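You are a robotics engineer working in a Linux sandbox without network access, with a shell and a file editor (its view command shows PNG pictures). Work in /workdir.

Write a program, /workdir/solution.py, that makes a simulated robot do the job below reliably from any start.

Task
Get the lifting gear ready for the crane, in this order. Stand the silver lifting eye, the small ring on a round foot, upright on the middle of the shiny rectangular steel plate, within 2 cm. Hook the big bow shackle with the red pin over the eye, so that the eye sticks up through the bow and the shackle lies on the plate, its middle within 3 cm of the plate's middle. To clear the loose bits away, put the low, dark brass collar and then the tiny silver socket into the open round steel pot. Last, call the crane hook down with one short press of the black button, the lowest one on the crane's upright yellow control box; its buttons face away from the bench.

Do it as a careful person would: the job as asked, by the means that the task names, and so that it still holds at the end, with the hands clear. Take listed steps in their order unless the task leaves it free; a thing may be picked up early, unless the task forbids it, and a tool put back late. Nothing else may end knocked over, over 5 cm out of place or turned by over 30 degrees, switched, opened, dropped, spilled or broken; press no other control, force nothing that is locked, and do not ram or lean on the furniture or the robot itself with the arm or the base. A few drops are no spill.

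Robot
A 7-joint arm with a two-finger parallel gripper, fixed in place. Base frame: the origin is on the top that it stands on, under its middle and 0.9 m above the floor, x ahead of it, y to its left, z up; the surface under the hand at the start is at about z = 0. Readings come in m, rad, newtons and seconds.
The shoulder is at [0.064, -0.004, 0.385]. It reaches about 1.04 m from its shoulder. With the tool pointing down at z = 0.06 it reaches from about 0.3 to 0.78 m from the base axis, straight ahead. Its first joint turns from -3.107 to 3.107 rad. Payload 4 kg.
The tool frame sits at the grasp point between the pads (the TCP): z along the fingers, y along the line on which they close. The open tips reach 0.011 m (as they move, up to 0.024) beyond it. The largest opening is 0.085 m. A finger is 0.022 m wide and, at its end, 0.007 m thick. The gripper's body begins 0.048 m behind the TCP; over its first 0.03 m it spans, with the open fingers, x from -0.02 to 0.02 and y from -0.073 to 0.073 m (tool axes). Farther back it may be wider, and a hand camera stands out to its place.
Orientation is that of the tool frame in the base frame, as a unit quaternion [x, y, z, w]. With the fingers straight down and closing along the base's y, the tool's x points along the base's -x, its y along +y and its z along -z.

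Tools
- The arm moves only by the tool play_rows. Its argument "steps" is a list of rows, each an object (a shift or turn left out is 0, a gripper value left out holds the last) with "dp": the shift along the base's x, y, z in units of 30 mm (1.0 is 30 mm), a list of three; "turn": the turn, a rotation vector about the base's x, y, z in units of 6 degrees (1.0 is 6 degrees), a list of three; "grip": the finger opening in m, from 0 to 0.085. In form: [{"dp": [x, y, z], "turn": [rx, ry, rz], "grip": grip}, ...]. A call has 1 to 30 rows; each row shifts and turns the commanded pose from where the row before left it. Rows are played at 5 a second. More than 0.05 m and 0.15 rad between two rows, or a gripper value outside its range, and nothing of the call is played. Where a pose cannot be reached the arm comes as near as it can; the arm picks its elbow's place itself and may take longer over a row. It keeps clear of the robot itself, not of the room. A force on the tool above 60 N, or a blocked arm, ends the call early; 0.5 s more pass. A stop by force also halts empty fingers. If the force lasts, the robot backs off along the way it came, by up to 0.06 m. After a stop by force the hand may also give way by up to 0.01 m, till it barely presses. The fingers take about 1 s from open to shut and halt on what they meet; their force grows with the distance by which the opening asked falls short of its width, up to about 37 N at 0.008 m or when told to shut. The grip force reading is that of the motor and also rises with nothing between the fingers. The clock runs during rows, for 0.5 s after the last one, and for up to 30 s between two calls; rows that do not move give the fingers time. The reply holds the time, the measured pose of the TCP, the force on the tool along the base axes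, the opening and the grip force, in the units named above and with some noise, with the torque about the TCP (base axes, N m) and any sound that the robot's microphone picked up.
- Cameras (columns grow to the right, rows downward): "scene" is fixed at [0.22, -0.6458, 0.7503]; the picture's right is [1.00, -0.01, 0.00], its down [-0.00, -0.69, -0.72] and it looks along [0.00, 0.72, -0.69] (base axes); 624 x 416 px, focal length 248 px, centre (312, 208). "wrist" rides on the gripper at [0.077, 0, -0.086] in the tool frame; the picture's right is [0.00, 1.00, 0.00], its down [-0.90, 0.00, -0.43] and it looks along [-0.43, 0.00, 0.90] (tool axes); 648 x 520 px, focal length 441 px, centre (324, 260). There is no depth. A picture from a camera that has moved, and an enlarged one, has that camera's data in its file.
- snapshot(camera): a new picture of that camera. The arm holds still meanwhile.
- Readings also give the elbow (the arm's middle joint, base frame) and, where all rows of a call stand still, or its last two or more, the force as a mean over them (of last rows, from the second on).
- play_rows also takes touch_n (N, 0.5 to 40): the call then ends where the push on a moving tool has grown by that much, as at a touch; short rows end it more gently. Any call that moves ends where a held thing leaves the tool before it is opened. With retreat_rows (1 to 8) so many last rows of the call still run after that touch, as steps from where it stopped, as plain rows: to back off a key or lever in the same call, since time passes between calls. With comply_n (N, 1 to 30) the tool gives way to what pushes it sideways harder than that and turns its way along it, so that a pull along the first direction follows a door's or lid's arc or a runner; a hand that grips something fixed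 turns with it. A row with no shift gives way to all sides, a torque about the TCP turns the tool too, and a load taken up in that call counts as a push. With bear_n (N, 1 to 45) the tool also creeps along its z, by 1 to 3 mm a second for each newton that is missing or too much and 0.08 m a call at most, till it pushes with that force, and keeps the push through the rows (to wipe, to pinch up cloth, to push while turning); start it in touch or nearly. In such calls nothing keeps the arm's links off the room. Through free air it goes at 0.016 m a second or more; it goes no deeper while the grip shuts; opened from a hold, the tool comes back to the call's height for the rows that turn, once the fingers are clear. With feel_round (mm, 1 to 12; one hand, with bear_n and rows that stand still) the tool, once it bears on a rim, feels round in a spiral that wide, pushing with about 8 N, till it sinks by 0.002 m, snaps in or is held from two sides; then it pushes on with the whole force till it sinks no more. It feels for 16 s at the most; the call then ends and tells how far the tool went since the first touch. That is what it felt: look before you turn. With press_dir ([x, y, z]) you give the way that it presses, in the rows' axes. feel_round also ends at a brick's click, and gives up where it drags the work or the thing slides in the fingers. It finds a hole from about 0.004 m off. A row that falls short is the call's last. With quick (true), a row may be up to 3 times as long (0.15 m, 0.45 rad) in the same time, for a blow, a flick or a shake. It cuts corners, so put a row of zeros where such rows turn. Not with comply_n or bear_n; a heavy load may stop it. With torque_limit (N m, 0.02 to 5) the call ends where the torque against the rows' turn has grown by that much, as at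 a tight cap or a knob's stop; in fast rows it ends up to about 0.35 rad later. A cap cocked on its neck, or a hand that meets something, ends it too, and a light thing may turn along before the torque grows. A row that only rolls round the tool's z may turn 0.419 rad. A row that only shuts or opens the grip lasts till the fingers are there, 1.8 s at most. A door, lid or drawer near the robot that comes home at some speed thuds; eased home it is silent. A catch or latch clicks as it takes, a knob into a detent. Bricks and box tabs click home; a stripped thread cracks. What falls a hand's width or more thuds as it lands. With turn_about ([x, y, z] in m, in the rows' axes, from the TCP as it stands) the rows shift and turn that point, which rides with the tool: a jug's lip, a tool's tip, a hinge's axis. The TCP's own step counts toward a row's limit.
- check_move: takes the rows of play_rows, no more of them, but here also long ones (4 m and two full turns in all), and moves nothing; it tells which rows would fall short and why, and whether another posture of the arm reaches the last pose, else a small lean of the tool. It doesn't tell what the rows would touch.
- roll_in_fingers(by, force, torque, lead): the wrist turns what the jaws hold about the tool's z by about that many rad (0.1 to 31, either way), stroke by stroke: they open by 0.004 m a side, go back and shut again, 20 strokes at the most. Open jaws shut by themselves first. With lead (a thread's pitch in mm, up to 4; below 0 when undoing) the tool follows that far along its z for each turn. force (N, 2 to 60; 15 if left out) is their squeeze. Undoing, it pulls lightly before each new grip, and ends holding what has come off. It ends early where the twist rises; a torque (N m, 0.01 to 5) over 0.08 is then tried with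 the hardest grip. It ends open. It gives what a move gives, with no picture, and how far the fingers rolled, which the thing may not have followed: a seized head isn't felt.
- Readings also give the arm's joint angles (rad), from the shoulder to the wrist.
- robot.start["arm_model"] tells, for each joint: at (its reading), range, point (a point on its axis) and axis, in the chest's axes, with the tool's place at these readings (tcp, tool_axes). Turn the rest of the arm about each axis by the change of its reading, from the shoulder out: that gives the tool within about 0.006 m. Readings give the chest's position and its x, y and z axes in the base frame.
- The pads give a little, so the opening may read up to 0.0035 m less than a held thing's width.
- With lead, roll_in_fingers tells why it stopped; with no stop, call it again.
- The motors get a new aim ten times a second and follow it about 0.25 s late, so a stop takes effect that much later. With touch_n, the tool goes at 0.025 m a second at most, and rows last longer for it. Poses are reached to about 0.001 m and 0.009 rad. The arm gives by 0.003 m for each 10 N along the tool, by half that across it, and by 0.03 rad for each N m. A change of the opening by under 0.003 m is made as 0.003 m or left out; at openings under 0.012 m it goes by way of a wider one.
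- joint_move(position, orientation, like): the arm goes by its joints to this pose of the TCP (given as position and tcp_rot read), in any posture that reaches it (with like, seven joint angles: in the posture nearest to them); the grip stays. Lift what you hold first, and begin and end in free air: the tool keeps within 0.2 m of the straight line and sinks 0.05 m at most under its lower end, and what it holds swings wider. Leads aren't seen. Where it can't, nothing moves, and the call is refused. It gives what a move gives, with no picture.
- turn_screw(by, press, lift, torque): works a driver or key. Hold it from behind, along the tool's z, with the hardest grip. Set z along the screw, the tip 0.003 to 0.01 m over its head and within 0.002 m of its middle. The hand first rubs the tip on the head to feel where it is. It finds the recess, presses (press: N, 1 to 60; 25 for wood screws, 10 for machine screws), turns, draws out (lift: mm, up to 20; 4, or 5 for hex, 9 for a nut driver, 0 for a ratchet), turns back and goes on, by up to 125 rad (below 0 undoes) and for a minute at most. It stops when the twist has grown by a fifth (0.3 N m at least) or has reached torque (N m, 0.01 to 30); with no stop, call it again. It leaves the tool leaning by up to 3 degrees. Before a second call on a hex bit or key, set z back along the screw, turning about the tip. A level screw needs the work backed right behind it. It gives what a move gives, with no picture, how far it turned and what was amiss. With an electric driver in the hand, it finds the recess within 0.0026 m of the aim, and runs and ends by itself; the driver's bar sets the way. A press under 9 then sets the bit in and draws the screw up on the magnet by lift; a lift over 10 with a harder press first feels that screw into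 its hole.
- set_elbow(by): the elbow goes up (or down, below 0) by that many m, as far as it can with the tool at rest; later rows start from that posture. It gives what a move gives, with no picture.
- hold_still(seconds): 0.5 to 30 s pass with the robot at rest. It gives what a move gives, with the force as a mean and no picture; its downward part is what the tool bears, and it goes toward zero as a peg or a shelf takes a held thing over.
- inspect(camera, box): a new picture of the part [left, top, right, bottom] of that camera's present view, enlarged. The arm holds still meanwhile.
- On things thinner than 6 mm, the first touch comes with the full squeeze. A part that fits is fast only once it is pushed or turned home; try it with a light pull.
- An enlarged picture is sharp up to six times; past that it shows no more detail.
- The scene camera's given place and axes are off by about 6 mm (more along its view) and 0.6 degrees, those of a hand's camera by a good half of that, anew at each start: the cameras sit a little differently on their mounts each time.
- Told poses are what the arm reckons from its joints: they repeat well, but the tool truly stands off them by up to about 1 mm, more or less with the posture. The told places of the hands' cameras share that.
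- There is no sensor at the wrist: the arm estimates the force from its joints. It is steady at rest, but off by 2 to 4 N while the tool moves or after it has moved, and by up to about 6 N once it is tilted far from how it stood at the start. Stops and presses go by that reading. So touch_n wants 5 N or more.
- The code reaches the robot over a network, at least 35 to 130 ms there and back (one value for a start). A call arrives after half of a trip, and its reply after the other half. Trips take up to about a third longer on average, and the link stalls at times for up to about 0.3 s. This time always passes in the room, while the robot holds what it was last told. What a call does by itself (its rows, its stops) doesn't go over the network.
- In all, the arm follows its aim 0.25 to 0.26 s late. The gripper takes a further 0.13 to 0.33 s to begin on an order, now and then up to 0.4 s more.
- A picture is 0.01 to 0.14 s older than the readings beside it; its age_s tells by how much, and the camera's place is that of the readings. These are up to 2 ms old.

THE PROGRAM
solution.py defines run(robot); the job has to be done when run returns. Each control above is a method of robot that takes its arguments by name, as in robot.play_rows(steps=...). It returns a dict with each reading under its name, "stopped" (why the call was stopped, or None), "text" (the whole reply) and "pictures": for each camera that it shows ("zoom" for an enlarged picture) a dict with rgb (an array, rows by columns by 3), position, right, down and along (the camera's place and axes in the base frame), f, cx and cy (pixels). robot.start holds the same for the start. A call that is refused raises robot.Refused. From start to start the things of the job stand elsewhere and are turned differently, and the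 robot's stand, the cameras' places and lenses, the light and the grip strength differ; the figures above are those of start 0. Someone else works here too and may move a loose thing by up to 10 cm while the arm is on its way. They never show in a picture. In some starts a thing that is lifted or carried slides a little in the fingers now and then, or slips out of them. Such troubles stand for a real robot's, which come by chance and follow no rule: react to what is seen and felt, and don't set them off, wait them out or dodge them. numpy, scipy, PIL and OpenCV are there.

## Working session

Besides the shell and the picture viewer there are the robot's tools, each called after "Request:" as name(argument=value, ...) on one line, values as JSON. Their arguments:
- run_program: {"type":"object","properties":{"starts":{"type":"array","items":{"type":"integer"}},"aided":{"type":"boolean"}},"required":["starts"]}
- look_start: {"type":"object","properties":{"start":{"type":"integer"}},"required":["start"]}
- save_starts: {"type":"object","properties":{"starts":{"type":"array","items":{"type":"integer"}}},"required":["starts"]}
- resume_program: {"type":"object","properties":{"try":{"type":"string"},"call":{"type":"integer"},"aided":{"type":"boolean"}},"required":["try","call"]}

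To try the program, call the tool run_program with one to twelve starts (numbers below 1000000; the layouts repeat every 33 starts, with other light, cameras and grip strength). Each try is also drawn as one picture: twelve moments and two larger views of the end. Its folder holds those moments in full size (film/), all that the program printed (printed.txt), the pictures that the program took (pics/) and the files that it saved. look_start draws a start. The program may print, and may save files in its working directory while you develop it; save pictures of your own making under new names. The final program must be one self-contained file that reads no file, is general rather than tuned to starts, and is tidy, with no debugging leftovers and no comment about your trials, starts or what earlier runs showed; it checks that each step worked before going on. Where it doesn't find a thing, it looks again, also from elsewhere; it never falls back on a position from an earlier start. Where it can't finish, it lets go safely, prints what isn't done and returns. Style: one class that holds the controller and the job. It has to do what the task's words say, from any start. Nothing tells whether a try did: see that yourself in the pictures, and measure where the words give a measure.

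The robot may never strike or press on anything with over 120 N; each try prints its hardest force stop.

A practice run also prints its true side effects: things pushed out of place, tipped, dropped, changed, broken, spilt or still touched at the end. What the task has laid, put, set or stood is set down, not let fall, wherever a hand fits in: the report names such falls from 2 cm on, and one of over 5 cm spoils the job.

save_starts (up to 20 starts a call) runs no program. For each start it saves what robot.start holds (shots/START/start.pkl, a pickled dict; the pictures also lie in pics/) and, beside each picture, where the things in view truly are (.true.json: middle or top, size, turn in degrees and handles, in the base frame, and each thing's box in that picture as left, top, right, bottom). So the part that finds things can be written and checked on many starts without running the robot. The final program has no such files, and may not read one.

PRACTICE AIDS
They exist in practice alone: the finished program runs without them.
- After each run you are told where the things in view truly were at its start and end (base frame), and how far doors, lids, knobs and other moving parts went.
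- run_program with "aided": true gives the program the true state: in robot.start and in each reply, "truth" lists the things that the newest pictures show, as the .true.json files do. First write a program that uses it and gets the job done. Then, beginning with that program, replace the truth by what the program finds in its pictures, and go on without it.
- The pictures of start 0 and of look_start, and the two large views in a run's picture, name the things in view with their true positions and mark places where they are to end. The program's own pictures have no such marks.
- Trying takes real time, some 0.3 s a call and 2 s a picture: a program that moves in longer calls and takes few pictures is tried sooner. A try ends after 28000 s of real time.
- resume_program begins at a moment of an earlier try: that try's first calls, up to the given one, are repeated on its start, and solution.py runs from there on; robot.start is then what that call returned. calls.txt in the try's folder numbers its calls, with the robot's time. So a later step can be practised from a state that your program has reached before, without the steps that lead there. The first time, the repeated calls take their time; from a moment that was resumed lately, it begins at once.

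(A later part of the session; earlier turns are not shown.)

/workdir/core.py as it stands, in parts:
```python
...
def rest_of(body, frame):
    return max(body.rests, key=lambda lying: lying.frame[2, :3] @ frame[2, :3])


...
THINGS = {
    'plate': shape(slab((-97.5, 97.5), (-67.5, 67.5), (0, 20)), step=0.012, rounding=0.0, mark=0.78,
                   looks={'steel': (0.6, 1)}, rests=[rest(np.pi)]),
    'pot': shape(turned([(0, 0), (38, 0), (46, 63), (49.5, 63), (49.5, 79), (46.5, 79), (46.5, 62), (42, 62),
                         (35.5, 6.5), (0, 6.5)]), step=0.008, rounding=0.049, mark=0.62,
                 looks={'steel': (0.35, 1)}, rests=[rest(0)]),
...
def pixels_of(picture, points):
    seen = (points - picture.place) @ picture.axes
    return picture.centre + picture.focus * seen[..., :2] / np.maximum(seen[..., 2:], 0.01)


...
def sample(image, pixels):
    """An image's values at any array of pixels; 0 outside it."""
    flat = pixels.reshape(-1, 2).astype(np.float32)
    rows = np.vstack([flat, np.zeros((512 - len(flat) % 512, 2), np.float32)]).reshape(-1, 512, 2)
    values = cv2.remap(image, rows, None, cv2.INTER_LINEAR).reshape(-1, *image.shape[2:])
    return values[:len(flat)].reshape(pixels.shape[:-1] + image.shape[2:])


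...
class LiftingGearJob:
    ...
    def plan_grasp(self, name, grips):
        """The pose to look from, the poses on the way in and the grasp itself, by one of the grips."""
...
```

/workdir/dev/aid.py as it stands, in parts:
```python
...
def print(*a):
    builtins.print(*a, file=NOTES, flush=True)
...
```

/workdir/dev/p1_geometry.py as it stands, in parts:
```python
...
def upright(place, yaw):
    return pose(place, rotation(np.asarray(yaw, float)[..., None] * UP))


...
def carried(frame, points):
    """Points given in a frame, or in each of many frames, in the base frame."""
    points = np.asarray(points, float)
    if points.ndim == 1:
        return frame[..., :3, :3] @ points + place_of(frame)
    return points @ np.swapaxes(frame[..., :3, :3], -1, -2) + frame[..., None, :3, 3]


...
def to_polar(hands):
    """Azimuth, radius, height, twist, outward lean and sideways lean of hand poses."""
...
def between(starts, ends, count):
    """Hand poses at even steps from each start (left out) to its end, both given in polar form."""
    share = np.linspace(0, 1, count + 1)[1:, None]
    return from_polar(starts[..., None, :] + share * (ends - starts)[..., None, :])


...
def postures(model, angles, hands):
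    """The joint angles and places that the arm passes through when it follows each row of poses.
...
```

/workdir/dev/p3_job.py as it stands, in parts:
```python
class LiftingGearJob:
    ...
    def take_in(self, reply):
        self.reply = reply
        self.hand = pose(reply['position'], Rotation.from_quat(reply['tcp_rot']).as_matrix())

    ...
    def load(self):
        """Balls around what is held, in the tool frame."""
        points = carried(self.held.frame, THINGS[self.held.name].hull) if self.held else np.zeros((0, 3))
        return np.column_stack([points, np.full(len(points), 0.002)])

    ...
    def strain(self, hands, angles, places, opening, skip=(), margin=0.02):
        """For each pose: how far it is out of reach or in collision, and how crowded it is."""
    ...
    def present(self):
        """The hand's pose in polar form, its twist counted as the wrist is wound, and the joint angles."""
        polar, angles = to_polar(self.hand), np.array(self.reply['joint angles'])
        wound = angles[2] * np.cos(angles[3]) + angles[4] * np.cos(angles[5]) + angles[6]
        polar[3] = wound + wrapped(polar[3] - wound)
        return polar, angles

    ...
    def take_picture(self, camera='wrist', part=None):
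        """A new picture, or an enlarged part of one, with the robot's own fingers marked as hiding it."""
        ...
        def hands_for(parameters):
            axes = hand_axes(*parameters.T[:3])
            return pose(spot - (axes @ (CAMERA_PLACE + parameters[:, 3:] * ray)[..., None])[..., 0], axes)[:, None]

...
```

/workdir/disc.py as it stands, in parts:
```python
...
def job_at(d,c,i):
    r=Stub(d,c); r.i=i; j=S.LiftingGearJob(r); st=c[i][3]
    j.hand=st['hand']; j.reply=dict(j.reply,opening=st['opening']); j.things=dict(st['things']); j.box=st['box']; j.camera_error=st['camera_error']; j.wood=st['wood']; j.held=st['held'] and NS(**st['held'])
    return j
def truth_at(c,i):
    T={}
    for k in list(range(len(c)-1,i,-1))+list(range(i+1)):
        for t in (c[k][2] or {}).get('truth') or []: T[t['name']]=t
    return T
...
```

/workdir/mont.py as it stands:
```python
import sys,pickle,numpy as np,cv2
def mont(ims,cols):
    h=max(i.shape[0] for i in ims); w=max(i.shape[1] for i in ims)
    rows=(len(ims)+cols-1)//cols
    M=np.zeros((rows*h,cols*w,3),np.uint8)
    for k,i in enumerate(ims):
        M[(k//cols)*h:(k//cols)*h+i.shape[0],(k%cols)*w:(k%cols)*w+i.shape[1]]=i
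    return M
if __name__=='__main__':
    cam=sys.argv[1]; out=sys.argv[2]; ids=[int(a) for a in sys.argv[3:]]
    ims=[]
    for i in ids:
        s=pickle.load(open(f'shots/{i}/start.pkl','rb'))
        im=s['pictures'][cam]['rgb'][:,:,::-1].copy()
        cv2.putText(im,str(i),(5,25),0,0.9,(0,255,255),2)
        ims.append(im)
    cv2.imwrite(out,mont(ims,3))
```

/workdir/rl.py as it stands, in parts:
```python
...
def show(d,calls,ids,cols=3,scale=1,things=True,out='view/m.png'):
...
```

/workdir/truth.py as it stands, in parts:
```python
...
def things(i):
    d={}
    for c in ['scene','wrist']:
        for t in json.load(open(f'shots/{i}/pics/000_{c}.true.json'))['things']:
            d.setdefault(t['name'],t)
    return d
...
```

```bash
cd /workdir && cat an.py && python an.py 020 2>&1 | cut -c1-170 | head -230
```

```text
"""Prints the unusual lines of the runs' notes."""
import sys,re,glob
for d in sorted(sum([glob.glob(f'runs/{a}*') for a in sys.argv[1:]],[]),key=lambda s:(s.split('_')[0],int(s.split('start')[1]))):
    L=open(d+'/notes.txt').read().split('\n'); out=[]
    for l in L:
        m=re.search(r'err \[(.*?)\]',l); big=m and max(abs(int(x)) for x in m.group(1).split(','))>4
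        if re.search(r'SETBACK|NO PLAN|TRAVEL|REFUSED|Error|seek ..\w+..$|draw_out|put_aside|hidden|END',l) or ('MOVED' in l and not re.search(r'(collar|socket).*, (1\d|2\d)\] ',l.split(']',1)[-1] and l) ) or ('stopped' in l and 'changed by' not in l) or ('False' in l and not big) or ('False' not in l and big):
            out.append(re.sub(r' c\d+ +',' ',l).replace('np.','').replace('True_','T').strip()[:130])
    print('==',d[5:]); 
    if len(out)>26: out=out[:22]+['...%d more'%(len(out)-25)]+out[-3:]
    print('\n'.join(out))
== 020_start100
6 t8 box scene True 0.59 [544, -498, 0] -0.0 err [-14, -4, 0]
43 t60 stopped stopped in row 15: the held thing left the tool; t [0.1, -1.0, 0.1]
43 t64 SETBACK the eye slipped out of the fingers
47 t71 seek ['eye']
55 t86 confirm eye True 0.44/0.68  leak 0.00 err [2, 4, -7] yaw -1 tilt 93/96
62 t98 confirm eye True 0.53/0.58/0.65   err [3, -5, -7] yaw 0 tilt 92/96
85 t135 NO PLAN plan_setting
85 t135 SETBACK there is no clear way to bring the eye to the plate
87 t140 put_aside
102 t174 confirm eye True 0.56/0.62/0.65   err [5, -6, -4] yaw 1 tilt 99/104
106 t177 confirm eye True 0.67/0.67   err [4, -5, -4] yaw 0 tilt 99/104
114 t183 confirm eye True 0.56/0.57/0.67   err [5, -5, -4] yaw 1 tilt 100/104
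126 t191 confirm eye True 0.63/0.63/0.58   err [4, -5, -2] yaw -1 tilt 97/104
129 t198 load eye  [-30, 0, 32] err [3, -6, 3] yaw -0 tilt 97/105 op 0.0501
131 t207 load eye  [-30, 0, 32] err [-7, -2, -8] yaw 1 tilt 1/9 op 0.0501
132 t207 confirm plate hidden
137 t219 stopped stopped in row 10: the force on the tool changed b [0.7, -0.3, -3.8]
190 t285 stopped stopped in row 8: the held thing left the tool; th [-0.6, -0.3, -0.8]
190 t287 SETBACK the collar slipped out of the fingers
245 t360 stopped stopped in row 14: the force on the tool changed b [0.7, 1.0, 0.7]
247 t365 MOVED socket [771, -259, 40] [762, -266, 33] 155.0 51
254 t370 confirm socket True 0.49/0.52   err [4, 6, -17] yaw 0 tilt 90/51
267 t393 END [T, T, T, T, True]
== 020_start105
19 t32 confirm socket False 0.56  leak 0.00 err [1, 2, 0] yaw 0 tilt 0/0
44 t74 confirm socket True 0.65/0.77  leak 0.00 err [-4, 0, -8] yaw 0 tilt 4/0
94 t145 stopped stopped in row 10: the force on the tool changed b [1.7, 0.6, -11.9]
135 t205 confirm socket True 0.43/0.72   err [1, 1, -8] yaw 0 tilt 4/0
139 t208 confirm socket True 0.56/0.57/0.67   err [9, 1, -11] yaw 0 tilt 21/0
143 t211 confirm socket True 0.61/0.61/0.68   err [8, -1, -10] yaw 0 tilt 20/0
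147 t214 confirm socket True 0.65/0.65/0.70   err [8, -2, -10] yaw 0 tilt 20/0
150 t222 load socket  [-9, 0, 40] err [8, -1, -10] yaw 0 tilt 20/8 op 0.019
152 t232 load socket  [-9, 0, 40] err [-4, 4, -12] yaw 0 tilt 7/24 op 0.019
163 t244 confirm socket True 0.08/0.19/0.59   err [-2, -5, -21] yaw 0 tilt 10/23
176 t268 END [T, T, T, T, True]
== 020_start114
6 t10 box scene True 0.72 [625, -442, 0] 0.4 err [17, 2, 0]
34 t45 MOVED lifting eye [469, -43, 31] [388, -71, 31] 97.0 0
138 t202 stopped stopped in row 14: the force on the tool changed b [-1.6, 0.8, 1.2]
163 t239 END [T, T, T, T, True]
== 020_start116
6 t10 box scene True 0.68 [499, -236, 0] -0.4 err [-9, 8, 0]
155 t239 END [T, T, T, T, True]
== 020_start117
6 t8 box scene True 0.67 [547, -500, 0] 0.1 err [-11, -6, 0]
154 t219 END [T, T, T, T, True]
== 020_start121
6 t10 box scene True 0.70 [556, -502, 0] -0.6 err [-2, -8, 0]
39 t55 MOVED lifting eye [523, -56, 31] [521, -123, 31] 159.0 0
75 t109 stopped stopped in row 5: the held thing left the tool; th [-0.2, 0.9, 0.2]
75 t110 SETBACK the shackle slipped out of the fingers
77 t114 seek ['shackle']
127 t180 stopped stopped in row 25: the held thing left the tool; t [-0.6, 0.7, 0.8]
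127 t187 SETBACK the collar slipped out of the fingers
165 t239 confirm collar True 0.13/0.70  leak 0.00 err [6, 0, 2] yaw 0 tilt 90/90
187 t270 stopped stopped in row 14: the force on the tool changed b [0.2, 1.7, 1.2]
194 t285 confirm socket True 0.45/0.45/0.62   err [5, 1, -12] yaw 0 tilt 7/3
207 t310 END [T, T, T, T, True]
== 020_start122
6 t8 box scene True 0.71 [564, -497, 0] 0.6 err [6, -3, 0]
36 t59 load eye  [0, 1, 52] err [-2, 2, 6] yaw 0 tilt 3/3 op 0.0128
133 t204 confirm socket True 0.24/0.56/0.71   err [6, -8, -14] yaw 0 tilt 8/17
146 t226 END [T, T, T, T, True]
== 020_start123
59 t92 stopped stopped in row 9: the held thing left the tool; th [0.4, -0.8, 1.4]
59 t94 SETBACK the eye slipped out of the fingers
63 t100 seek ['eye']
81 t128 load eye  [0, 0, 53] err [1, -2, 6] yaw -0 tilt 0/2 op 0.0128
114 t178 stopped stopped in row 10: the force on the tool changed b [0.1, -0.5, -11.2]
137 t204 stopped stopped in row 9: the held thing left the tool; th [0.7, -1.2, 1.0]
137 t206 SETBACK the collar slipped out of the fingers
143 t213 seek ['collar']
160 t231 stopped stopped in row 6: the held thing left the tool; th [-1.0, -1.3, 1.0]
160 t233 SETBACK the collar slipped out of the fingers
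166 t240 seek ['collar']
251 t350 END [T, T, T, T, True]
== 020_start124
6 t10 box scene True 0.71 [558, -485, 0] 0.9 err [0, 9, 0]
10 t19 box wrist True 0.84 [562, -499, 0] -1.2 err [4, -5, 0]
15 t24 confirm collar True 0.79  leak 0.00 err [5, 0, 0] yaw 0 tilt 0/0
16 t24 confirm socket False 0.55  leak 0.03 err [4, 2, 0] yaw 0 tilt 0/0
47 t74 load eye  [5, 1, 51] err [1, 0, 6] yaw -0 tilt 0/2 op 0.0129
48 t80 load eye  [5, 1, 51] err [0, -1, 13] yaw 0 tilt 0/2 op 0.0129
50 t80 stopped stopped in row 14: the force on the tool changed b [0.6, -0.3, -2.0]
73 t118 confirm eye True 0.51/0.53/0.61   err [-4, 0, -12] yaw -4 tilt 1/0
77 t120 confirm eye True 0.64/0.64/0.65   err [-4, 0, -12] yaw -1 tilt 1/0
80 t124 stopped stopped in row 10: the force on the tool changed b [-0.5, -0.8, -8.9]
86 t132 confirm eye True 0.73/0.73   err [0, -2, -12] yaw -1 tilt 1/0
133 t196 stopped stopped in row 9: the held thing left the tool; th [-0.2, 0.2, -0.5]
133 t199 SETBACK the socket slipped out of the fingers
141 t205 seek ['socket']
144 t211 confirm socket False 0.32/0.31   err [4, 3, 1] yaw 0 tilt 90/90
149 t216 NO PLAN plan_grasp
149 t216 SETBACK there is no clear way to take the socket
157 t229 NO PLAN plan_grasp
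157 t229 SETBACK there is no clear way to take the socket
165 t243 NO PLAN plan_grasp
165 t243 SETBACK there is no clear way to take the socket
173 t256 NO PLAN plan_grasp
...63 more
429 t689 NO PLAN plan_grasp
429 t689 SETBACK there is no clear way to take the socket
430 t694 END [T, T, T, False_, False]
== 020_start125
136 t196 stopped stopped in row 14: the force on the tool changed b [0.4, -0.4, 1.0]
145 t210 confirm socket True 0.61/0.73  leak 0.00 err [0, 2, 14] yaw 0 tilt 89/89
158 t233 END [T, T, T, T, True]
== 020_start128
73 t162 SETBACK the plate is not to be seen
74 t164 seek ['plate']
210 t377 END [T, T, T, T, True]
== 020_start131
6 t7 box scene True 0.74 [497, 536, 0] 90.6 err [-22, -3, 0]
39 t50 stopped stopped in row 6: the held thing left the tool; th [0.5, 0.9, 1.6]
39 t53 SETBACK the eye slipped out of the fingers
43 t58 seek ['eye']
73 t103 NO PLAN plan_grasp
73 t103 draw_out_shackle
73 t103 plan draw_out_shackle [0.15, 0.16, 0.74]
81 t117 plan draw_out_shackle [0.15, 0.16, 0.74]
102 t158 confirm eye True 0.53/0.53/0.64   err [-2, 1, -7] yaw -3 tilt 2/0
106 t160 confirm eye True 0.60/0.60/0.63   err [-2, 1, -7] yaw -2 tilt 2/0
109 t164 stopped stopped in row 10: the force on the tool changed b [1.4, -1.3, -11.5]
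115 t174 confirm eye True 0.71/0.71   err [0, -1, -7] yaw -0 tilt 2/0
182 t271 confirm eye True 0.71/0.71   err [1, -1, -7] yaw 0 tilt 2/0
189 t288 END [T, T, T, T, True]
```

```bash
cd /workdir && sed -n '/^133 /,/^158 /p' runs/020_start124/notes.txt | cut -c1-160; echo; sed -n '1,60p' runs/020_start128/notes.txt | cut -c1-150
```

```text
133 t196 c22 heard thud
133 t196 c22 stopped stopped in row 9: the held thing left the tool; th [-0.2, 0.2, -0.5]
133 t199 c22 SETBACK the socket slipped out of the fingers
133 t199 c22 recover
135 t201 c22 put_in_pot socket
135 t201 c22 look_at pot
138 t205 c23   confirm pot True 0.94/0.94   err [1, -1, 0] yaw 0 tilt 0/0
140 t205 c24   confirm socket False 0.44/0.44   err [466, -102, 12] yaw 0 tilt 0/90
141 t205 c24   confirm socket False 0.41/0.31   err [462, -103, 8] yaw 0 tilt 90/90
141 t205 c24 look_at socket
141 t205 c24 seek ['socket']
144 t211 c25   confirm socket False 0.32/0.31   err [4, 3, 1] yaw 0 tilt 90/90
145 t211 c25   confirm socket True 0.44/0.69  leak 0.00 err [0, 0, -2] yaw 0 tilt 91/90
148 t213 c26   confirm socket True 0.63/0.62/0.73   err [0, 0, -3] yaw 0 tilt 95/90
148 t213 c26 grasp socket
149 t216 c29   NO PLAN plan_grasp
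149 t216 c29 SETBACK there is no clear way to take the socket
149 t216 c29 recover
150 t220 c29 put_in_pot socket
150 t220 c29 look_at pot
153 t224 c29   confirm pot True 0.94/0.94   err [1, -1, 0] yaw 0 tilt 0/0
153 t224 c29 look_at socket
156 t228 c29   confirm socket True 0.60/0.62/0.61   err [0, 0, -3] yaw 0 tilt 95/90
156 t228 c29 grasp socket
157 t229 c32   NO PLAN plan_grasp
157 t229 c32 SETBACK there is no clear way to take the socket
157 t229 c32 recover
158 t233 c32 put_in_pot socket

  0 t0 c0 get_bearings
  6 t10 c1   box scene True 0.65 [508, -446, 0] 0.2 err [0, -2, 0]
 10 t18 c1   box wrist True 0.81 [505, -441, 0] -2.0 err [-3, 2, 0]
 10 t18 c1 seek ['plate', 'pot', 'shackle', 'eye', 'collar', 'socket']
 13 t22 c2   confirm plate False 0.69  leak 0.09 err [551, 371, 0] yaw 73 tilt 0/0
 14 t22 c2   confirm pot True 0.80  leak 0.02 err [-2, -3, 0] yaw 0 tilt 0/0
 15 t22 c3   confirm shackle True 0.83  leak 0.00 err [-2, -4, 0] yaw -1 tilt 0/3
 16 t22 c5   confirm eye True 0.81  leak 0.00 err [-1, -2, 0] yaw -1 tilt 0/0
 17 t22 c5   confirm collar True 0.81  leak 0.02 err [0, -2, 0] yaw 0 tilt 0/0
 20 t30 c6   confirm socket False 0.18   err [-177, 351, 0] yaw 0 tilt 0/0
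 21 t30 c6   confirm socket False 0.19   err [-187, 364, 0] yaw 0 tilt 0/0
 24 t36 c7   confirm socket True 0.59  leak 0.00 err [0, -2, 0] yaw 0 tilt 0/0
 32 t55 c10   confirm plate False 0.67   err [561, 590, 0] yaw -16 tilt 0/0
 57 t110 c16   confirm plate False 0.60/0.68  leak 0.00 err [21, 36, 0] yaw 90 tilt 0/0
 73 t162 c21 SETBACK the plate is not to be seen
 73 t162 c21 recover
 74 t164 c21 stand_eye
 74 t164 c21 look_at plate
 74 t164 c21 seek ['plate']
 80 t172 c23   confirm plate True 0.97  leak 0.00 err [4, -1, 0] yaw -1 tilt 0/0
 82 t175 c23   confirm plate True 0.99/0.99   err [4, 1, 0] yaw -0 tilt 0/0
 82 t175 c23 look_at eye
 85 t180 c23   confirm eye True 0.60/0.81   err [1, 2, 0] yaw -1 tilt 0/0
 85 t180 c23 grasp eye
 86 t181 c24   plan plan_grasp [0.0, 0.0, 0.0, 0.96]
 89 t184 c24   confirm eye True 0.81/0.81   err [3, 2, 0] yaw -1 tilt 0/0
 93 t187 c24   confirm eye True 0.81/0.81   err [3, 2, 0] yaw -1 tilt 0/0
 96 t194 c24   load eye  [0, 0, 52] err [3, 2, 0] yaw 0 tilt 1/0 op 0.0128
 96 t194 c24 bring plate
 96 t194 c25   plan plan_setting [0.0, 0.0, 0.0, 1.0]
 97 t201 c25   load eye  [0, 0, 52] err [3, 1, 0] yaw 0 tilt 0/0 op 0.0128
 98 t201 c25   confirm plate True 0.95/0.95   err [2, 0, 0] yaw -1 tilt 0/0
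100 t207 c25 stopped stopped in row 8: the force on the tool changed by [0.2, 1.2, -4.8]
100 t209 c25   lowered 0 [0.2, 1.2, -4.8]
100 t209 c25 let_go
103 t214 c25 look_at eye plate
106 t216 c26   confirm eye True 0.79/0.78   err [3, 0, 0] yaw -1 tilt 0/0
106 t216 c26   confirm plate True 0.99/0.99   err [3, 1, 0] yaw -1 tilt 0/0
106 t216 c26 hook_shackle
106 t216 c26 look_at shackle
109 t219 c26   confirm shackle True 0.64/0.85   err [2, 1, 0] yaw -1 tilt 0/3
109 t219 c27   plan plan_grasp [0.0, -0.0, 0.0, 0.5]
109 t219 c27 grasp shackle
110 t221 c28   plan plan_grasp [0.0, -0.0, -0.0, 0.54]
112 t227 c28   confirm shackle True 0.83/0.83   err [1, -2, 0] yaw -0 tilt 0/3
115 t229 c28   confirm shackle True 0.81/0.81   err [1, -1, 0] yaw -0 tilt 0/3
119 t237 c28   load shackle 0.84/0.83 [25, -1, 17] err [1, -1, 0] yaw -0 tilt 0/3 op 0.0752
119 t237 c28 bring eye
119 t237 c29   plan plan_setting [-0.0, 0.0, -0.0, 0.94]
121 t244 c29   load shackle 0.69/0.59 [25, -1, 17] err [1, 1, -1] yaw -0 tilt 0/3 op 0.0752
123 t244 c29   confirm eye True 0.57/0.57/0.60   err [2, 1, 0] yaw -4 tilt 0/0
125 t245 c29   load shackle 0.68/0.68 [25, -1, 17] err [1, 1, 0] yaw 0 tilt 0/3 op 0.0752
127 t245 c29   confirm eye True 0.74/0.74   err [2, 0, 0] yaw -1 tilt 0/0
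130 t250 c29 stopped stopped in row 8: the force on the tool changed by [-1.4, 0.3, -13.1]
130 t252 c29   lowered 1 [-1.4, 0.3, -13.1]
130 t252 c29 let_go
132 t255 c29 look_at shackle eye plate
135 t257 c30   confirm shackle True 0.83/0.83   err [4, 2, -1] yaw -0 tilt 0/3
136 t257 c30   confirm eye True 0.86/0.86   err [3, 0, 0] yaw 0 tilt 0/0
136 t257 c30   confirm plate True 0.97/0.97   err [3, 1, 0] yaw -0 tilt 0/0
```

View /workdir/runs/020_start124/film.png

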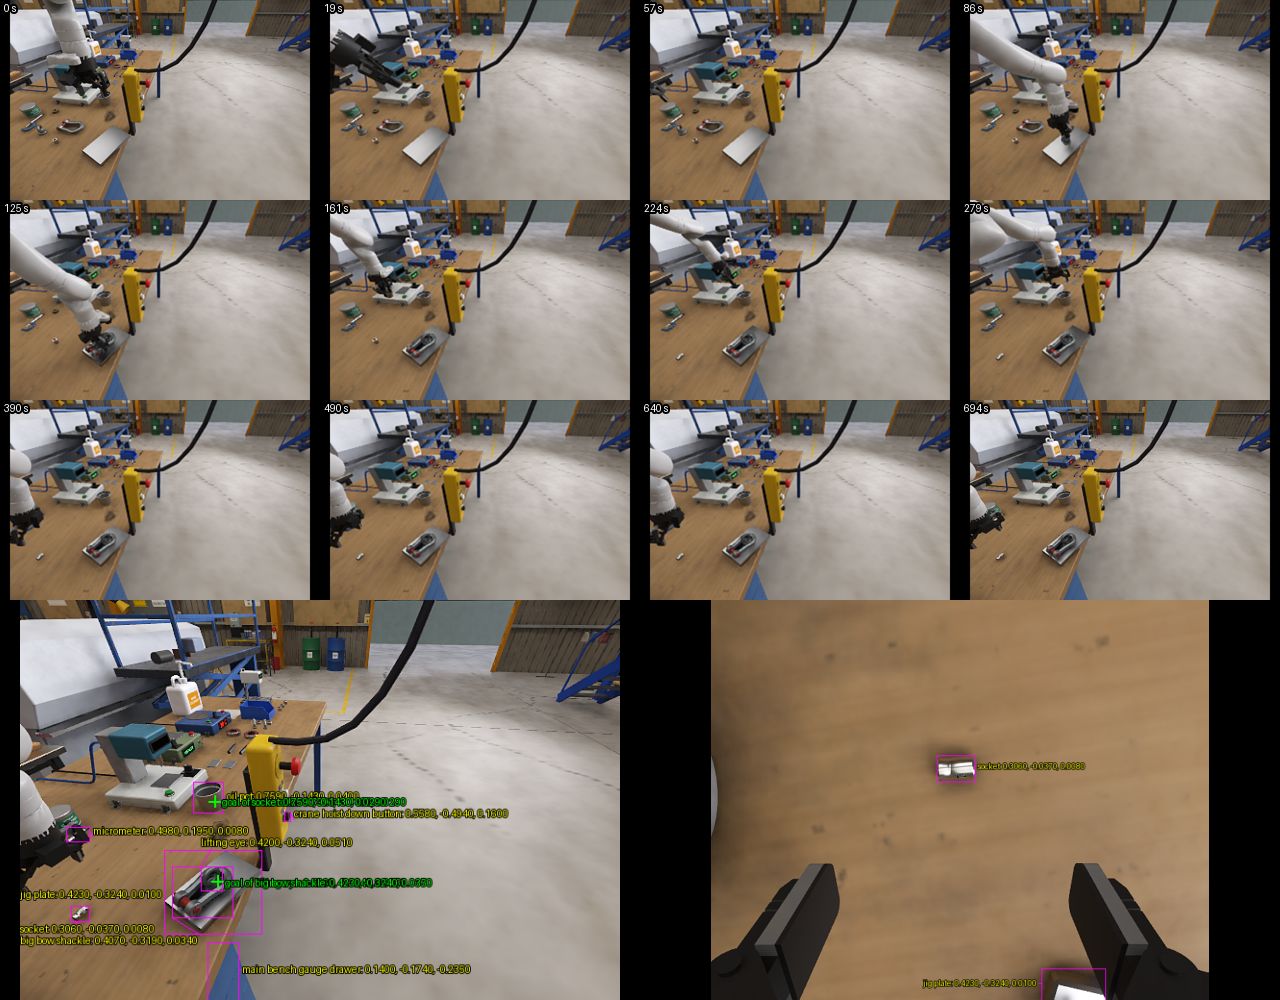

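```bash
cd /workdir && export OMP_NUM_THREADS=1 OPENBLAS_NUM_THREADS=1 && cat disc.py | head -60; cat rl.py
```

```text
"""Offline: stage-one discovery on the wide wrist pictures of logged aided runs."""
import sys,time
from rl import *
from types import SimpleNamespace as NS
NAMES = {'plate': 'jig plate', 'eye': 'lifting eye', 'shackle': 'big bow shackle', 'pot': 'oil pot', 'collar': 'brass collar', 'socket': 'socket'}
class Stub:
    def __init__(s,d,c): s.d,s.c,s.i=d,c,0; s.start=c[0][2]
    def snapshot(s,camera): return {'pictures':{camera:told(s.d,s.c,s.i)}}
    def inspect(s,camera,box): return {'pictures':{'zoom':told(s.d,s.c,s.i)}}
def job_at(d,c,i):
    r=Stub(d,c); r.i=i; j=S.LiftingGearJob(r); st=c[i][3]
    j.hand=st['hand']; j.reply=dict(j.reply,opening=st['opening']); j.things=dict(st['things']); j.box=st['box']; j.camera_error=st['camera_error']; j.wood=st['wood']; j.held=st['held'] and NS(**st['held'])
    return j
def truth_at(c,i):
    T={}
    for k in list(range(len(c)-1,i,-1))+list(range(i+1)):
        for t in (c[k][2] or {}).get('truth') or []: T[t['name']]=t
    return T
if __name__=='__main__':
  for run in sys.argv[2:]:
    d,c=load(run); last=None
    for i,(name,k,r,st) in enumerate(c):
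        if name!='snapshot' or k['camera']!='wrist' or st['wood'] is None or st['held'] or st['hand'][2,3]<0.2: continue
        j=job_at(d,c,i); p=j.take_picture(); T=truth_at(c,i); j.things={}
        if sys.argv[1]=='upset': j.upset={'eye','socket','collar'}
        out=[]
        for n in S.THINGS:
            if NAMES[n] not in T: continue
            ctr=np.array(T[NAMES[n]]['centre']); b=S.THINGS[n]
            tf=S.upright(ctr-[0,0,b.size[2]/2],np.radians(T[NAMES[n]]['yaw']))
            vis=S.sample(p.clear,S.pixels_of(p,S.carried(tf,b.hull))).mean()
            C=j.candidates(p,n); bare=j.bare_in(p,j.wood,())
            s=''.join('T' if S.length((S.carried(f,b.middle)-ctr)[:2])<0.015 else 'f' for f in C)
            if 'f' in s or (vis>0.9 and 'T' not in s): out.append('%s(%.1f):%s'%(n,vis,s)+''.join(' [%s %.2f]'%(np.round(S.carried(np.linalg.inv(j.box),S.place_of(f))[:2],2),S.leak(p,bare,b,f)) for f,x in zip(C[:2],s) if x=='f'))
        print(run,i,*out,flush=True)
"""Helpers to load a logged run."""
import pickle,glob,numpy as np,cv2,os
import core as S
from mont import mont
def load(d):
    d=glob.glob(f'runs/{d}*')[0] if not os.path.isdir(d) else d
    calls=pickle.load(open(d+'/log.pkl','rb')); return d,calls
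def told(d,calls,i,cam=None):
    name,k,r,st=calls[i]; cam=cam or list(r['pictures'])[0]
    files=[f for f in sorted(glob.glob(f'{d}/pics/*.png')) if '/000_' not in f]; ids=[j for j,c in enumerate(calls) if j and c[2] and c[2]['pictures']]
    p=dict(r['pictures'][cam]); p['rgb']=cv2.imread(files[ids.index(i)] if i else f'{d}/pics/000_{cam}.png')[:,:,::-1].copy(); return p
def pic(d,calls,i):
    name,k,r,st=calls[i]; t=told(d,calls,i)
    corr=st['hand']@st['camera_error']@np.linalg.inv(st['hand']) if k['camera']=='wrist' else np.eye(4)
    p=S.picture_from(t,corr); p.rgb=t['rgb']; p.camera=k['camera']; return p
def draw(im,p,body,frame,col=(0,0,255)):
    pts,_,_=S.outline(p,body,frame)
    for q in S.pixels_of(p,S.carried(frame,pts)): cv2.circle(im,(int(round(q[0])),int(round(q[1]))),1,col,-1)
def show(d,calls,ids,cols=3,scale=1,things=True,out='view/m.png'):
    ims=[]
    for i in ids:
        while not (calls[i][2] and calls[i][2]['pictures']): i-=1
        p=pic(d,calls,i); im=p.rgb[:,:,::-1].copy(); st=calls[min(i+1,len(calls)-1)][3] or calls[i][3]
        if things:
            for n,f in st['things'].items(): draw(im,p,S.THINGS[n],f)
            if st['held']: draw(im,p,S.THINGS[st['held']['name']],st['hand']@st['held']['frame'],(0,255,0))
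            if st['box'] is not None: draw(im,p,S.BOX,st['box'],(255,0,0))
        cv2.putText(im,str(i),(5,25),0,0.8,(0,255,255),2); ims.append(cv2.resize(im,None,fx=scale,fy=scale,interpolation=cv2.INTER_AREA))
    cv2.imwrite(out,mont(ims,cols))
if __name__=='__main__':
    import sys
    d,c=load(sys.argv[1]); ids=[int(a) for a in sys.argv[2:] if a.isdigit()]
    show(d,c,ids,cols=min(len(ids),3) if len(ids)!=4 else 2,scale=1 if len(ids)<=4 else 0.7,things='raw' not in sys.argv)
```

```bash
cd /workdir && export OMP_NUM_THREADS=1 OPENBLAS_NUM_THREADS=1 && cat > /tmp/d124.py <<'EOF'
import sys; sys.path.insert(0,'/workdir')
from disc import *
np.set_printoptions(suppress=True,linewidth=200,precision=3)
d,c=load('020_start124'); i=149
j=job_at(d,c,i); j.reply=c[i][2]; j.take_in(c[i][2])
f=j.things['socket']; print(f)
orig=j.choose
def ch(hands_for,low,high,wish,opening,skip=(),margin=0.02):
    st,an=j.present(); print(st,an)
    for w in (0.5,1.5):
      for pitch in (-0.4,-0.2,0,0.2,0.4):
        hs=hands_for(np.array([[0,pitch,0,w]]))[0]; way=np.concatenate([S.between(st,S.to_polar(hs[0]),10),hs])
        a,p=S.postures(j.arm,an[None],way[None]); e,cr=j.strain(hs,a[0,10:],p[0,10:],opening,skip)
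        print(w,pitch,S.to_polar(hs[-1]),a[0,-1].round(2),e,cr.round(1))
    return orig(hands_for,low,high,wish,opening,skip,margin)
j.choose=ch
print(j.plan_grasp('socket',S.rest_of(S.THINGS['socket'],f).grips))
EOF
python /tmp/d124.py
```

```text
[[ 0.052  0.127  0.991  0.292]
 [ 0.87   0.482 -0.107 -0.035]
 [-0.491  0.867 -0.085  0.006]
 [ 0.     0.     0.     1.   ]]
[-0.003  0.247  0.171 -1.45   0.003 -0.3  ] [ 0.133  0.449 -0.278  2.421  0.817  0.559 -2.602]
0.5 -0.4 [-0.117  0.243  0.03  -3.004  0.343 -0.478] [ 0.61  1.21 -0.04  2.6  -0.92 -0.82 -3.05] [0.058 0.052 0.041 0.035] [1.1 1.1 1.  1. ]
0.5 -0.2 [-0.115  0.247  0.03  -3.059  0.135 -0.504] [ 0.8   1.09  0.38  2.46 -0.73 -0.2  -3.05] [0.    0.    0.    0.004] [1. 1. 1. 1.]
0.5 0 [-0.114  0.25   0.03  -3.113 -0.074 -0.516] [-0.21  1.3  -0.84  2.25  1.48  1.27  1.2 ] [0.    0.    0.    0.004] [0.1 0.3 0.5 0.7]
0.5 0.2 [-0.115  0.254  0.03   3.118 -0.283 -0.513] [-0.35  1.41 -0.98  2.07  1.32  1.44  1.44] [0.    0.    0.    0.004] [0.  0.1 0.2 0.2]
0.5 0.4 [-0.116  0.257  0.03   3.065 -0.491 -0.497] [-0.43  1.52 -1.07  1.87  1.21  1.61  1.61] [0.    0.    0.    0.004] [0.  0.  0.  0.1]
1.5 -0.4 [-0.116  0.257  0.03  -0.076 -0.491 -0.497] [-0.13  1.19 -0.51  1.88  0.85  1.1  -1.22] [0.    0.    0.    0.004] [0. 0. 0. 0.]
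1.5 -0.2 [-0.115  0.254  0.03  -0.024 -0.283 -0.513] [-0.02  1.11 -0.44  2.08  1.03  0.9  -1.45] [0.    0.    0.    0.004] [0. 0. 0. 0.]
1.5 0 [-0.114  0.25   0.03   0.029 -0.074 -0.516] [ 0.15  1.05 -0.32  2.27  1.33  0.72 -1.83] [0.    0.    0.    0.004] [0.  0.  0.1 0.3]
1.5 0.2 [-0.115  0.247  0.03   0.082  0.135 -0.504] [ 0.33  1.08 -0.23  2.44  1.79  0.71 -2.41] [0.    0.    0.    0.004] [0.2 1.1 1.5 1.5]
1.5 0.4 [-0.117  0.243  0.03   0.137  0.343 -0.478] [-0.06  1.62 -0.93  2.58  1.85  1.8  -2.59] [0.054 0.05  0.039 0.033] [0.9 1.5 1.5 1.5]
None
```

```bash
cd /workdir && export OMP_NUM_THREADS=1 OPENBLAS_NUM_THREADS=1 && python - <<'EOF'
from disc import *
d,c=load('020_start128')
ids=[i for i,x in enumerate(c) if x[0]=='snapshot' and x[1]['camera']=='wrist' and i<81]
T=truth_at(c,0)['jig plate']; tf=S.upright(np.array(T['centre'])*[1,1,0],np.radians(T['yaw']))
out=[]
for i in ids:
    j=job_at(d,c,i); p=j.take_picture(); v=S.sample(p.clear,S.pixels_of(p,S.carried(tf,S.THINGS['plate'].hull))).mean(); out.append((i,round(float(v),2)))
print(out)
show(d,c,[i for i,v in out if v>0.3][:9],scale=0.6)
EOF
```

```text
[(2, 0.0), (8, 0.0), (10, 0.0), (12, 0.0), (19, 0.0), (23, 0.0), (26, 0.75), (28, 0.25), (30, 0.25), (32, 0.0), (34, 0.0), (36, 0.0), (38, 0.0), (40, 0.0), (42, 0.0), (44, 0.5), (46, 0.0), (48, 0.0), (50, 0.0), (52, 0.0), (55, 0.5), (57, 0.5), (60, 0.0), (62, 0.0), (64, 0.0), (66, 0.0), (68, 0.0), (70, 0.0), (73, 0.75), (76, 0.62), (78, 0.5), (80, 0.75)]
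```

View /workdir/view/m.png

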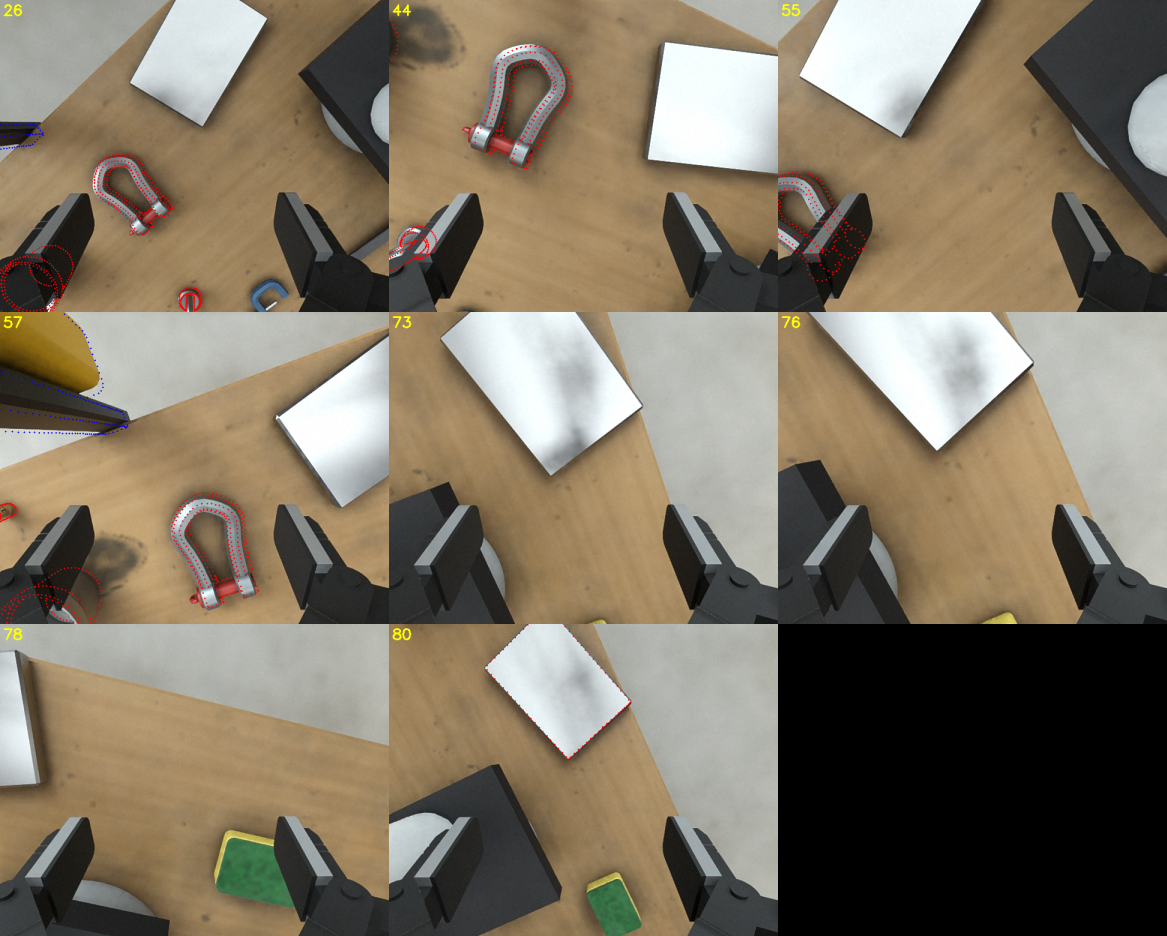

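```bash
cd /workdir && sed -n '/^ 43 /,/^150 /p' runs/020_start100/notes.txt | cut -c1-150 | awk 'NR<75'; echo; sed -n '/put_in_pot collar/,$p' runs/020_start122/notes.txt | cut -c1-150 | head -50
```

```text
 43 t60 c13 heard thud
 43 t60 c13 stopped stopped in row 15: the held thing left the tool; t [0.1, -1.0, 0.1]
 43 t64 c13 SETBACK the eye slipped out of the fingers
 43 t64 c13 recover
 45 t66 c13 stand_eye
 45 t66 c13 look_at plate
 47 t71 c14   confirm plate True 0.96/0.96   err [2, 0, 0] yaw 0 tilt 0/0
 47 t71 c14 look_at eye
 47 t71 c14 seek ['eye']
 55 t86 c21   confirm eye True 0.44/0.68  leak 0.00 err [2, 4, -7] yaw -1 tilt 93/96
 58 t92 c22   confirm eye True 0.54/0.54/0.61   err [1, 1, -2] yaw -1 tilt 97/96
 58 t92 c22 grasp eye
 59 t95 c22   plan plan_grasp [-0.02, -0.45, 0.03, 1.21]
 62 t98 c23   confirm eye True 0.53/0.58/0.65   err [3, -5, -7] yaw 0 tilt 92/96
 63 t99 c23   plan plan_grasp [-0.01, -0.02, -0.03, 0.16]
 66 t109 c26   confirm eye True 0.18/0.50/0.62   err [3, 1, -1] yaw -1 tilt 95/96
 67 t110 c27   plan plan_grasp [0.01, 0.15, 0.03, 2.0]
 70 t119 c29   confirm eye True 0.52/0.58/0.62   err [2, 1, -2] yaw 2 tilt 101/96
 74 t122 c30   confirm eye True 0.55/0.54/0.61   err [2, 0, -2] yaw 3 tilt 108/96
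 75 t123 c30   plan plan_grasp [0.02, 0.33, 0.03, 1.07]
 78 t125 c31   confirm eye True 0.62/0.62/0.63   err [2, 0, -2] yaw 5 tilt 108/96
 82 t128 c31   confirm eye True 0.59/0.59/0.61   err [3, 0, -2] yaw 3 tilt 108/96
 85 t135 c31   load eye  [-34, -5, 0] err [-2, -2, -1] yaw -1 tilt 108/89 op 0.0504
 85 t135 c31 bring plate
 85 t135 c34   NO PLAN plan_setting
 85 t135 c34 SETBACK there is no clear way to bring the eye to the plate
 85 t135 c34 recover
 87 t140 c34 put_aside
 87 t140 c34   plan plan_setting [0.0, -0.0, -0.01, 3.09]
 90 t147 c35 stopped stopped in row 6: the force on the tool changed by [-1.6, -0.5, -2.7]
 90 t149 c35   lowered 4 [-1.6, -0.5, -2.7]
 90 t149 c35 let_go
 92 t152 c35 stand_eye
 92 t152 c35 look_at plate
 94 t158 c38   confirm plate True 0.99/0.99   err [3, 0, 0] yaw -0 tilt 0/0
 94 t158 c38 look_at eye
 97 t163 c38   confirm eye True 0.44/0.53/0.62   err [3, 0, -2] yaw 0 tilt 98/104
 97 t163 c38 grasp eye
 98 t165 c39   plan plan_grasp [-0.02, -0.78, 0.04, 1.77]
102 t174 c39   confirm eye True 0.56/0.62/0.65   err [5, -6, -4] yaw 1 tilt 99/104
103 t175 c40   plan plan_grasp [0.0, -0.71, -0.0, 2.0]
106 t177 c40   confirm eye True 0.67/0.67   err [4, -5, -4] yaw 0 tilt 99/104
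110 t179 c40   confirm eye True 0.50/0.51/0.64   err [3, -1, -2] yaw 0 tilt 106/104
111 t181 c41   plan plan_grasp [-0.0, -0.62, -0.0, 1.15]
114 t183 c41   confirm eye True 0.56/0.57/0.67   err [5, -5, -4] yaw 1 tilt 100/104
118 t185 c41   confirm eye True 0.61/0.62/0.67   err [4, -3, -2] yaw 0 tilt 97/104
119 t186 c42   plan plan_grasp [0.0, -0.75, -0.01, 1.51]
122 t188 c42   confirm eye True 0.66/0.66   err [3, -4, -2] yaw 0 tilt 97/104
126 t191 c42   confirm eye True 0.63/0.63/0.58   err [4, -5, -2] yaw -1 tilt 97/104
129 t198 c42   load eye  [-30, 0, 32] err [3, -6, 3] yaw -0 tilt 97/105 op 0.0501
129 t198 c42 bring plate
129 t198 c43   plan plan_setting [0.01, -0.01, 0.26, 0.68]
131 t207 c43   load eye  [-30, 0, 32] err [-7, -2, -8] yaw 1 tilt 1/9 op 0.0501
132 t207 c43   confirm plate hidden
132 t207 c44 look_at plate
134 t211 c45   confirm plate True 0.88/0.89   err [4, 0, 0] yaw 0 tilt 0/0
137 t219 c45 stopped stopped in row 10: the force on the tool changed b [0.7, -0.3, -3.8]
137 t222 c45   lowered -6 [0.7, -0.3, -3.8]
137 t222 c45 let_go
140 t226 c45 look_at eye plate
143 t229 c46   confirm eye True 0.26/0.87   err [2, 1, 0] yaw -0 tilt 0/0
143 t229 c46   confirm plate True 0.99/0.99   err [3, 0, 0] yaw 0 tilt 0/0
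143 t229 c46 hook_shackle
143 t229 c46 look_at shackle
146 t232 c46   confirm shackle True 0.84/0.84   err [3, 1, 0] yaw 0 tilt 0/3
146 t232 c47   plan plan_grasp [0.0, -0.0, 0.0, 0.48]
146 t232 c47 grasp shackle
147 t234 c47   plan plan_grasp [0.0, -0.0, 0.0, 0.5]
149 t239 c47   confirm shackle True 0.83/0.83   err [2, 0, 0] yaw 0 tilt 0/3
152 t241 c47   confirm shackle True 0.84/0.85   err [2, 0, 0] yaw 0 tilt 0/3
156 t249 c48   load shackle 0.82/0.82 [25, -1, 17] err [2, 1, -1] yaw -0 tilt 1/3 op 0.0751
156 t249 c48 bring eye
156 t249 c48   plan plan_setting [0.0, 0.0, -0.0, 1.94]
158 t254 c48   load shackle 0.77/0.77 [25, -1, 17] err [2, 0, 0] yaw -0 tilt 0/3 op 0.0751

 75 t118 c16 put_in_pot collar
 75 t118 c16 look_at pot
 78 t123 c17   confirm pot True 0.75/0.92   err [1, -1, 0] yaw 0 tilt 0/0
 78 t123 c17 look_at collar
 81 t126 c17   confirm collar True 0.59/0.80   err [1, -2, 0] yaw 0 tilt 0/0
 81 t126 c17 grasp collar
 82 t127 c18   plan plan_grasp [-0.52, 0.15, -0.0, 0.1]
 85 t129 c18   confirm collar True 0.80/0.80   err [1, -1, 0] yaw 0 tilt 0/0
 89 t132 c18   confirm collar True 0.80/0.80   err [1, -2, 0] yaw 0 tilt 0/0
 92 t139 c18   load collar  [-3, 0, 34] err [1, -1, -1] yaw 0 tilt 0/0 op 0.0355
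 92 t139 c18 bring pot
 92 t139 c19   plan plan_release [-3.68, -0.55, -0.03, 0.01, -0.01, 0.05]
 94 t150 c20   load collar  [-3, 0, 34] err [-1, 0, -1] yaw 0 tilt 40/40 op 0.0355
 95 t150 c20   confirm pot True 0.83/0.83   err [0, 0, 0] yaw 0 tilt 0/0
 97 t155 c20 let_go
 98 t155 c20 MOVED brass collar [856, -335, 50] [860, -337, 16] 111.0 0
100 t161 c20 look_at pot collar
103 t167 c20   confirm pot True 0.60/0.93   err [1, -1, 0] yaw 0 tilt 0/0
104 t167 c20   confirm collar True 0.91/0.91   err [1, -1, 0] yaw 0 tilt 0/0
104 t167 c20 put_in_pot socket
104 t167 c20 look_at pot
107 t169 c21   confirm pot True 0.93/0.93   err [1, -1, 0] yaw 0 tilt 0/0
107 t169 c21 look_at socket
110 t172 c21   confirm socket True 0.46/0.78   err [1, -1, 0] yaw 0 tilt 0/0
110 t172 c21 grasp socket
111 t173 c22   plan plan_grasp [-0.35, 0.01, 0.0, 0.17]
114 t176 c22   confirm socket True 0.59/0.60   err [1, -1, 0] yaw 0 tilt 0/0
118 t178 c22   confirm socket True 0.62/0.62   err [0, -1, 0] yaw 0 tilt 0/0
121 t186 c22   load socket  [0, 0, 42] err [0, 0, 0] yaw 0 tilt 1/0 op 0.0192
121 t186 c22 bring pot
121 t186 c23   plan plan_release [-0.41, 0.57, -0.03, 0.01, -0.01, 0.05]
122 t191 c23   load socket  [0, 0, 42] err [1, -1, 0] yaw 0 tilt 32/32 op 0.0192
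124 t191 c23   confirm pot True 0.87/0.87   err [1, -1, 0] yaw 0 tilt 0/0
126 t197 c23 let_go
129 t203 c23 look_at pot socket
132 t204 c24   confirm pot True 0.93/0.93   err [0, -1, 0] yaw 0 tilt 0/0
133 t204 c24   confirm socket True 0.24/0.56/0.71   err [6, -8, -14] yaw 0 tilt 8/17
133 t204 c24 call_hook
133 t204 c24 look_at plate
135 t209 c24   confirm plate True 0.95/0.95   err [0, -2, 0] yaw -0 tilt 0/0
135 t209 c24 look_at shackle eye plate
138 t211 c25   confirm shackle True 0.75/0.76   err [1, -3, 0] yaw -1 tilt 0/3
139 t211 c25   confirm eye True 0.81/0.81   err [0, -1, 0] yaw 0 tilt 0/0
139 t211 c25   confirm plate True 0.95/0.95   err [0, -2, 0] yaw -0 tilt 0/0
141 t215 c25   box wrist True 0.83 [557, -495, 0] -0.8 err [-1, -1, 0]
142 t218 c26   plan plan_press [-2.23, -0.69, 0.44]
145 t222 c26 heard click
146 t226 c26 END [np.True_, np.True_, np.True_, np.True_, True]
```

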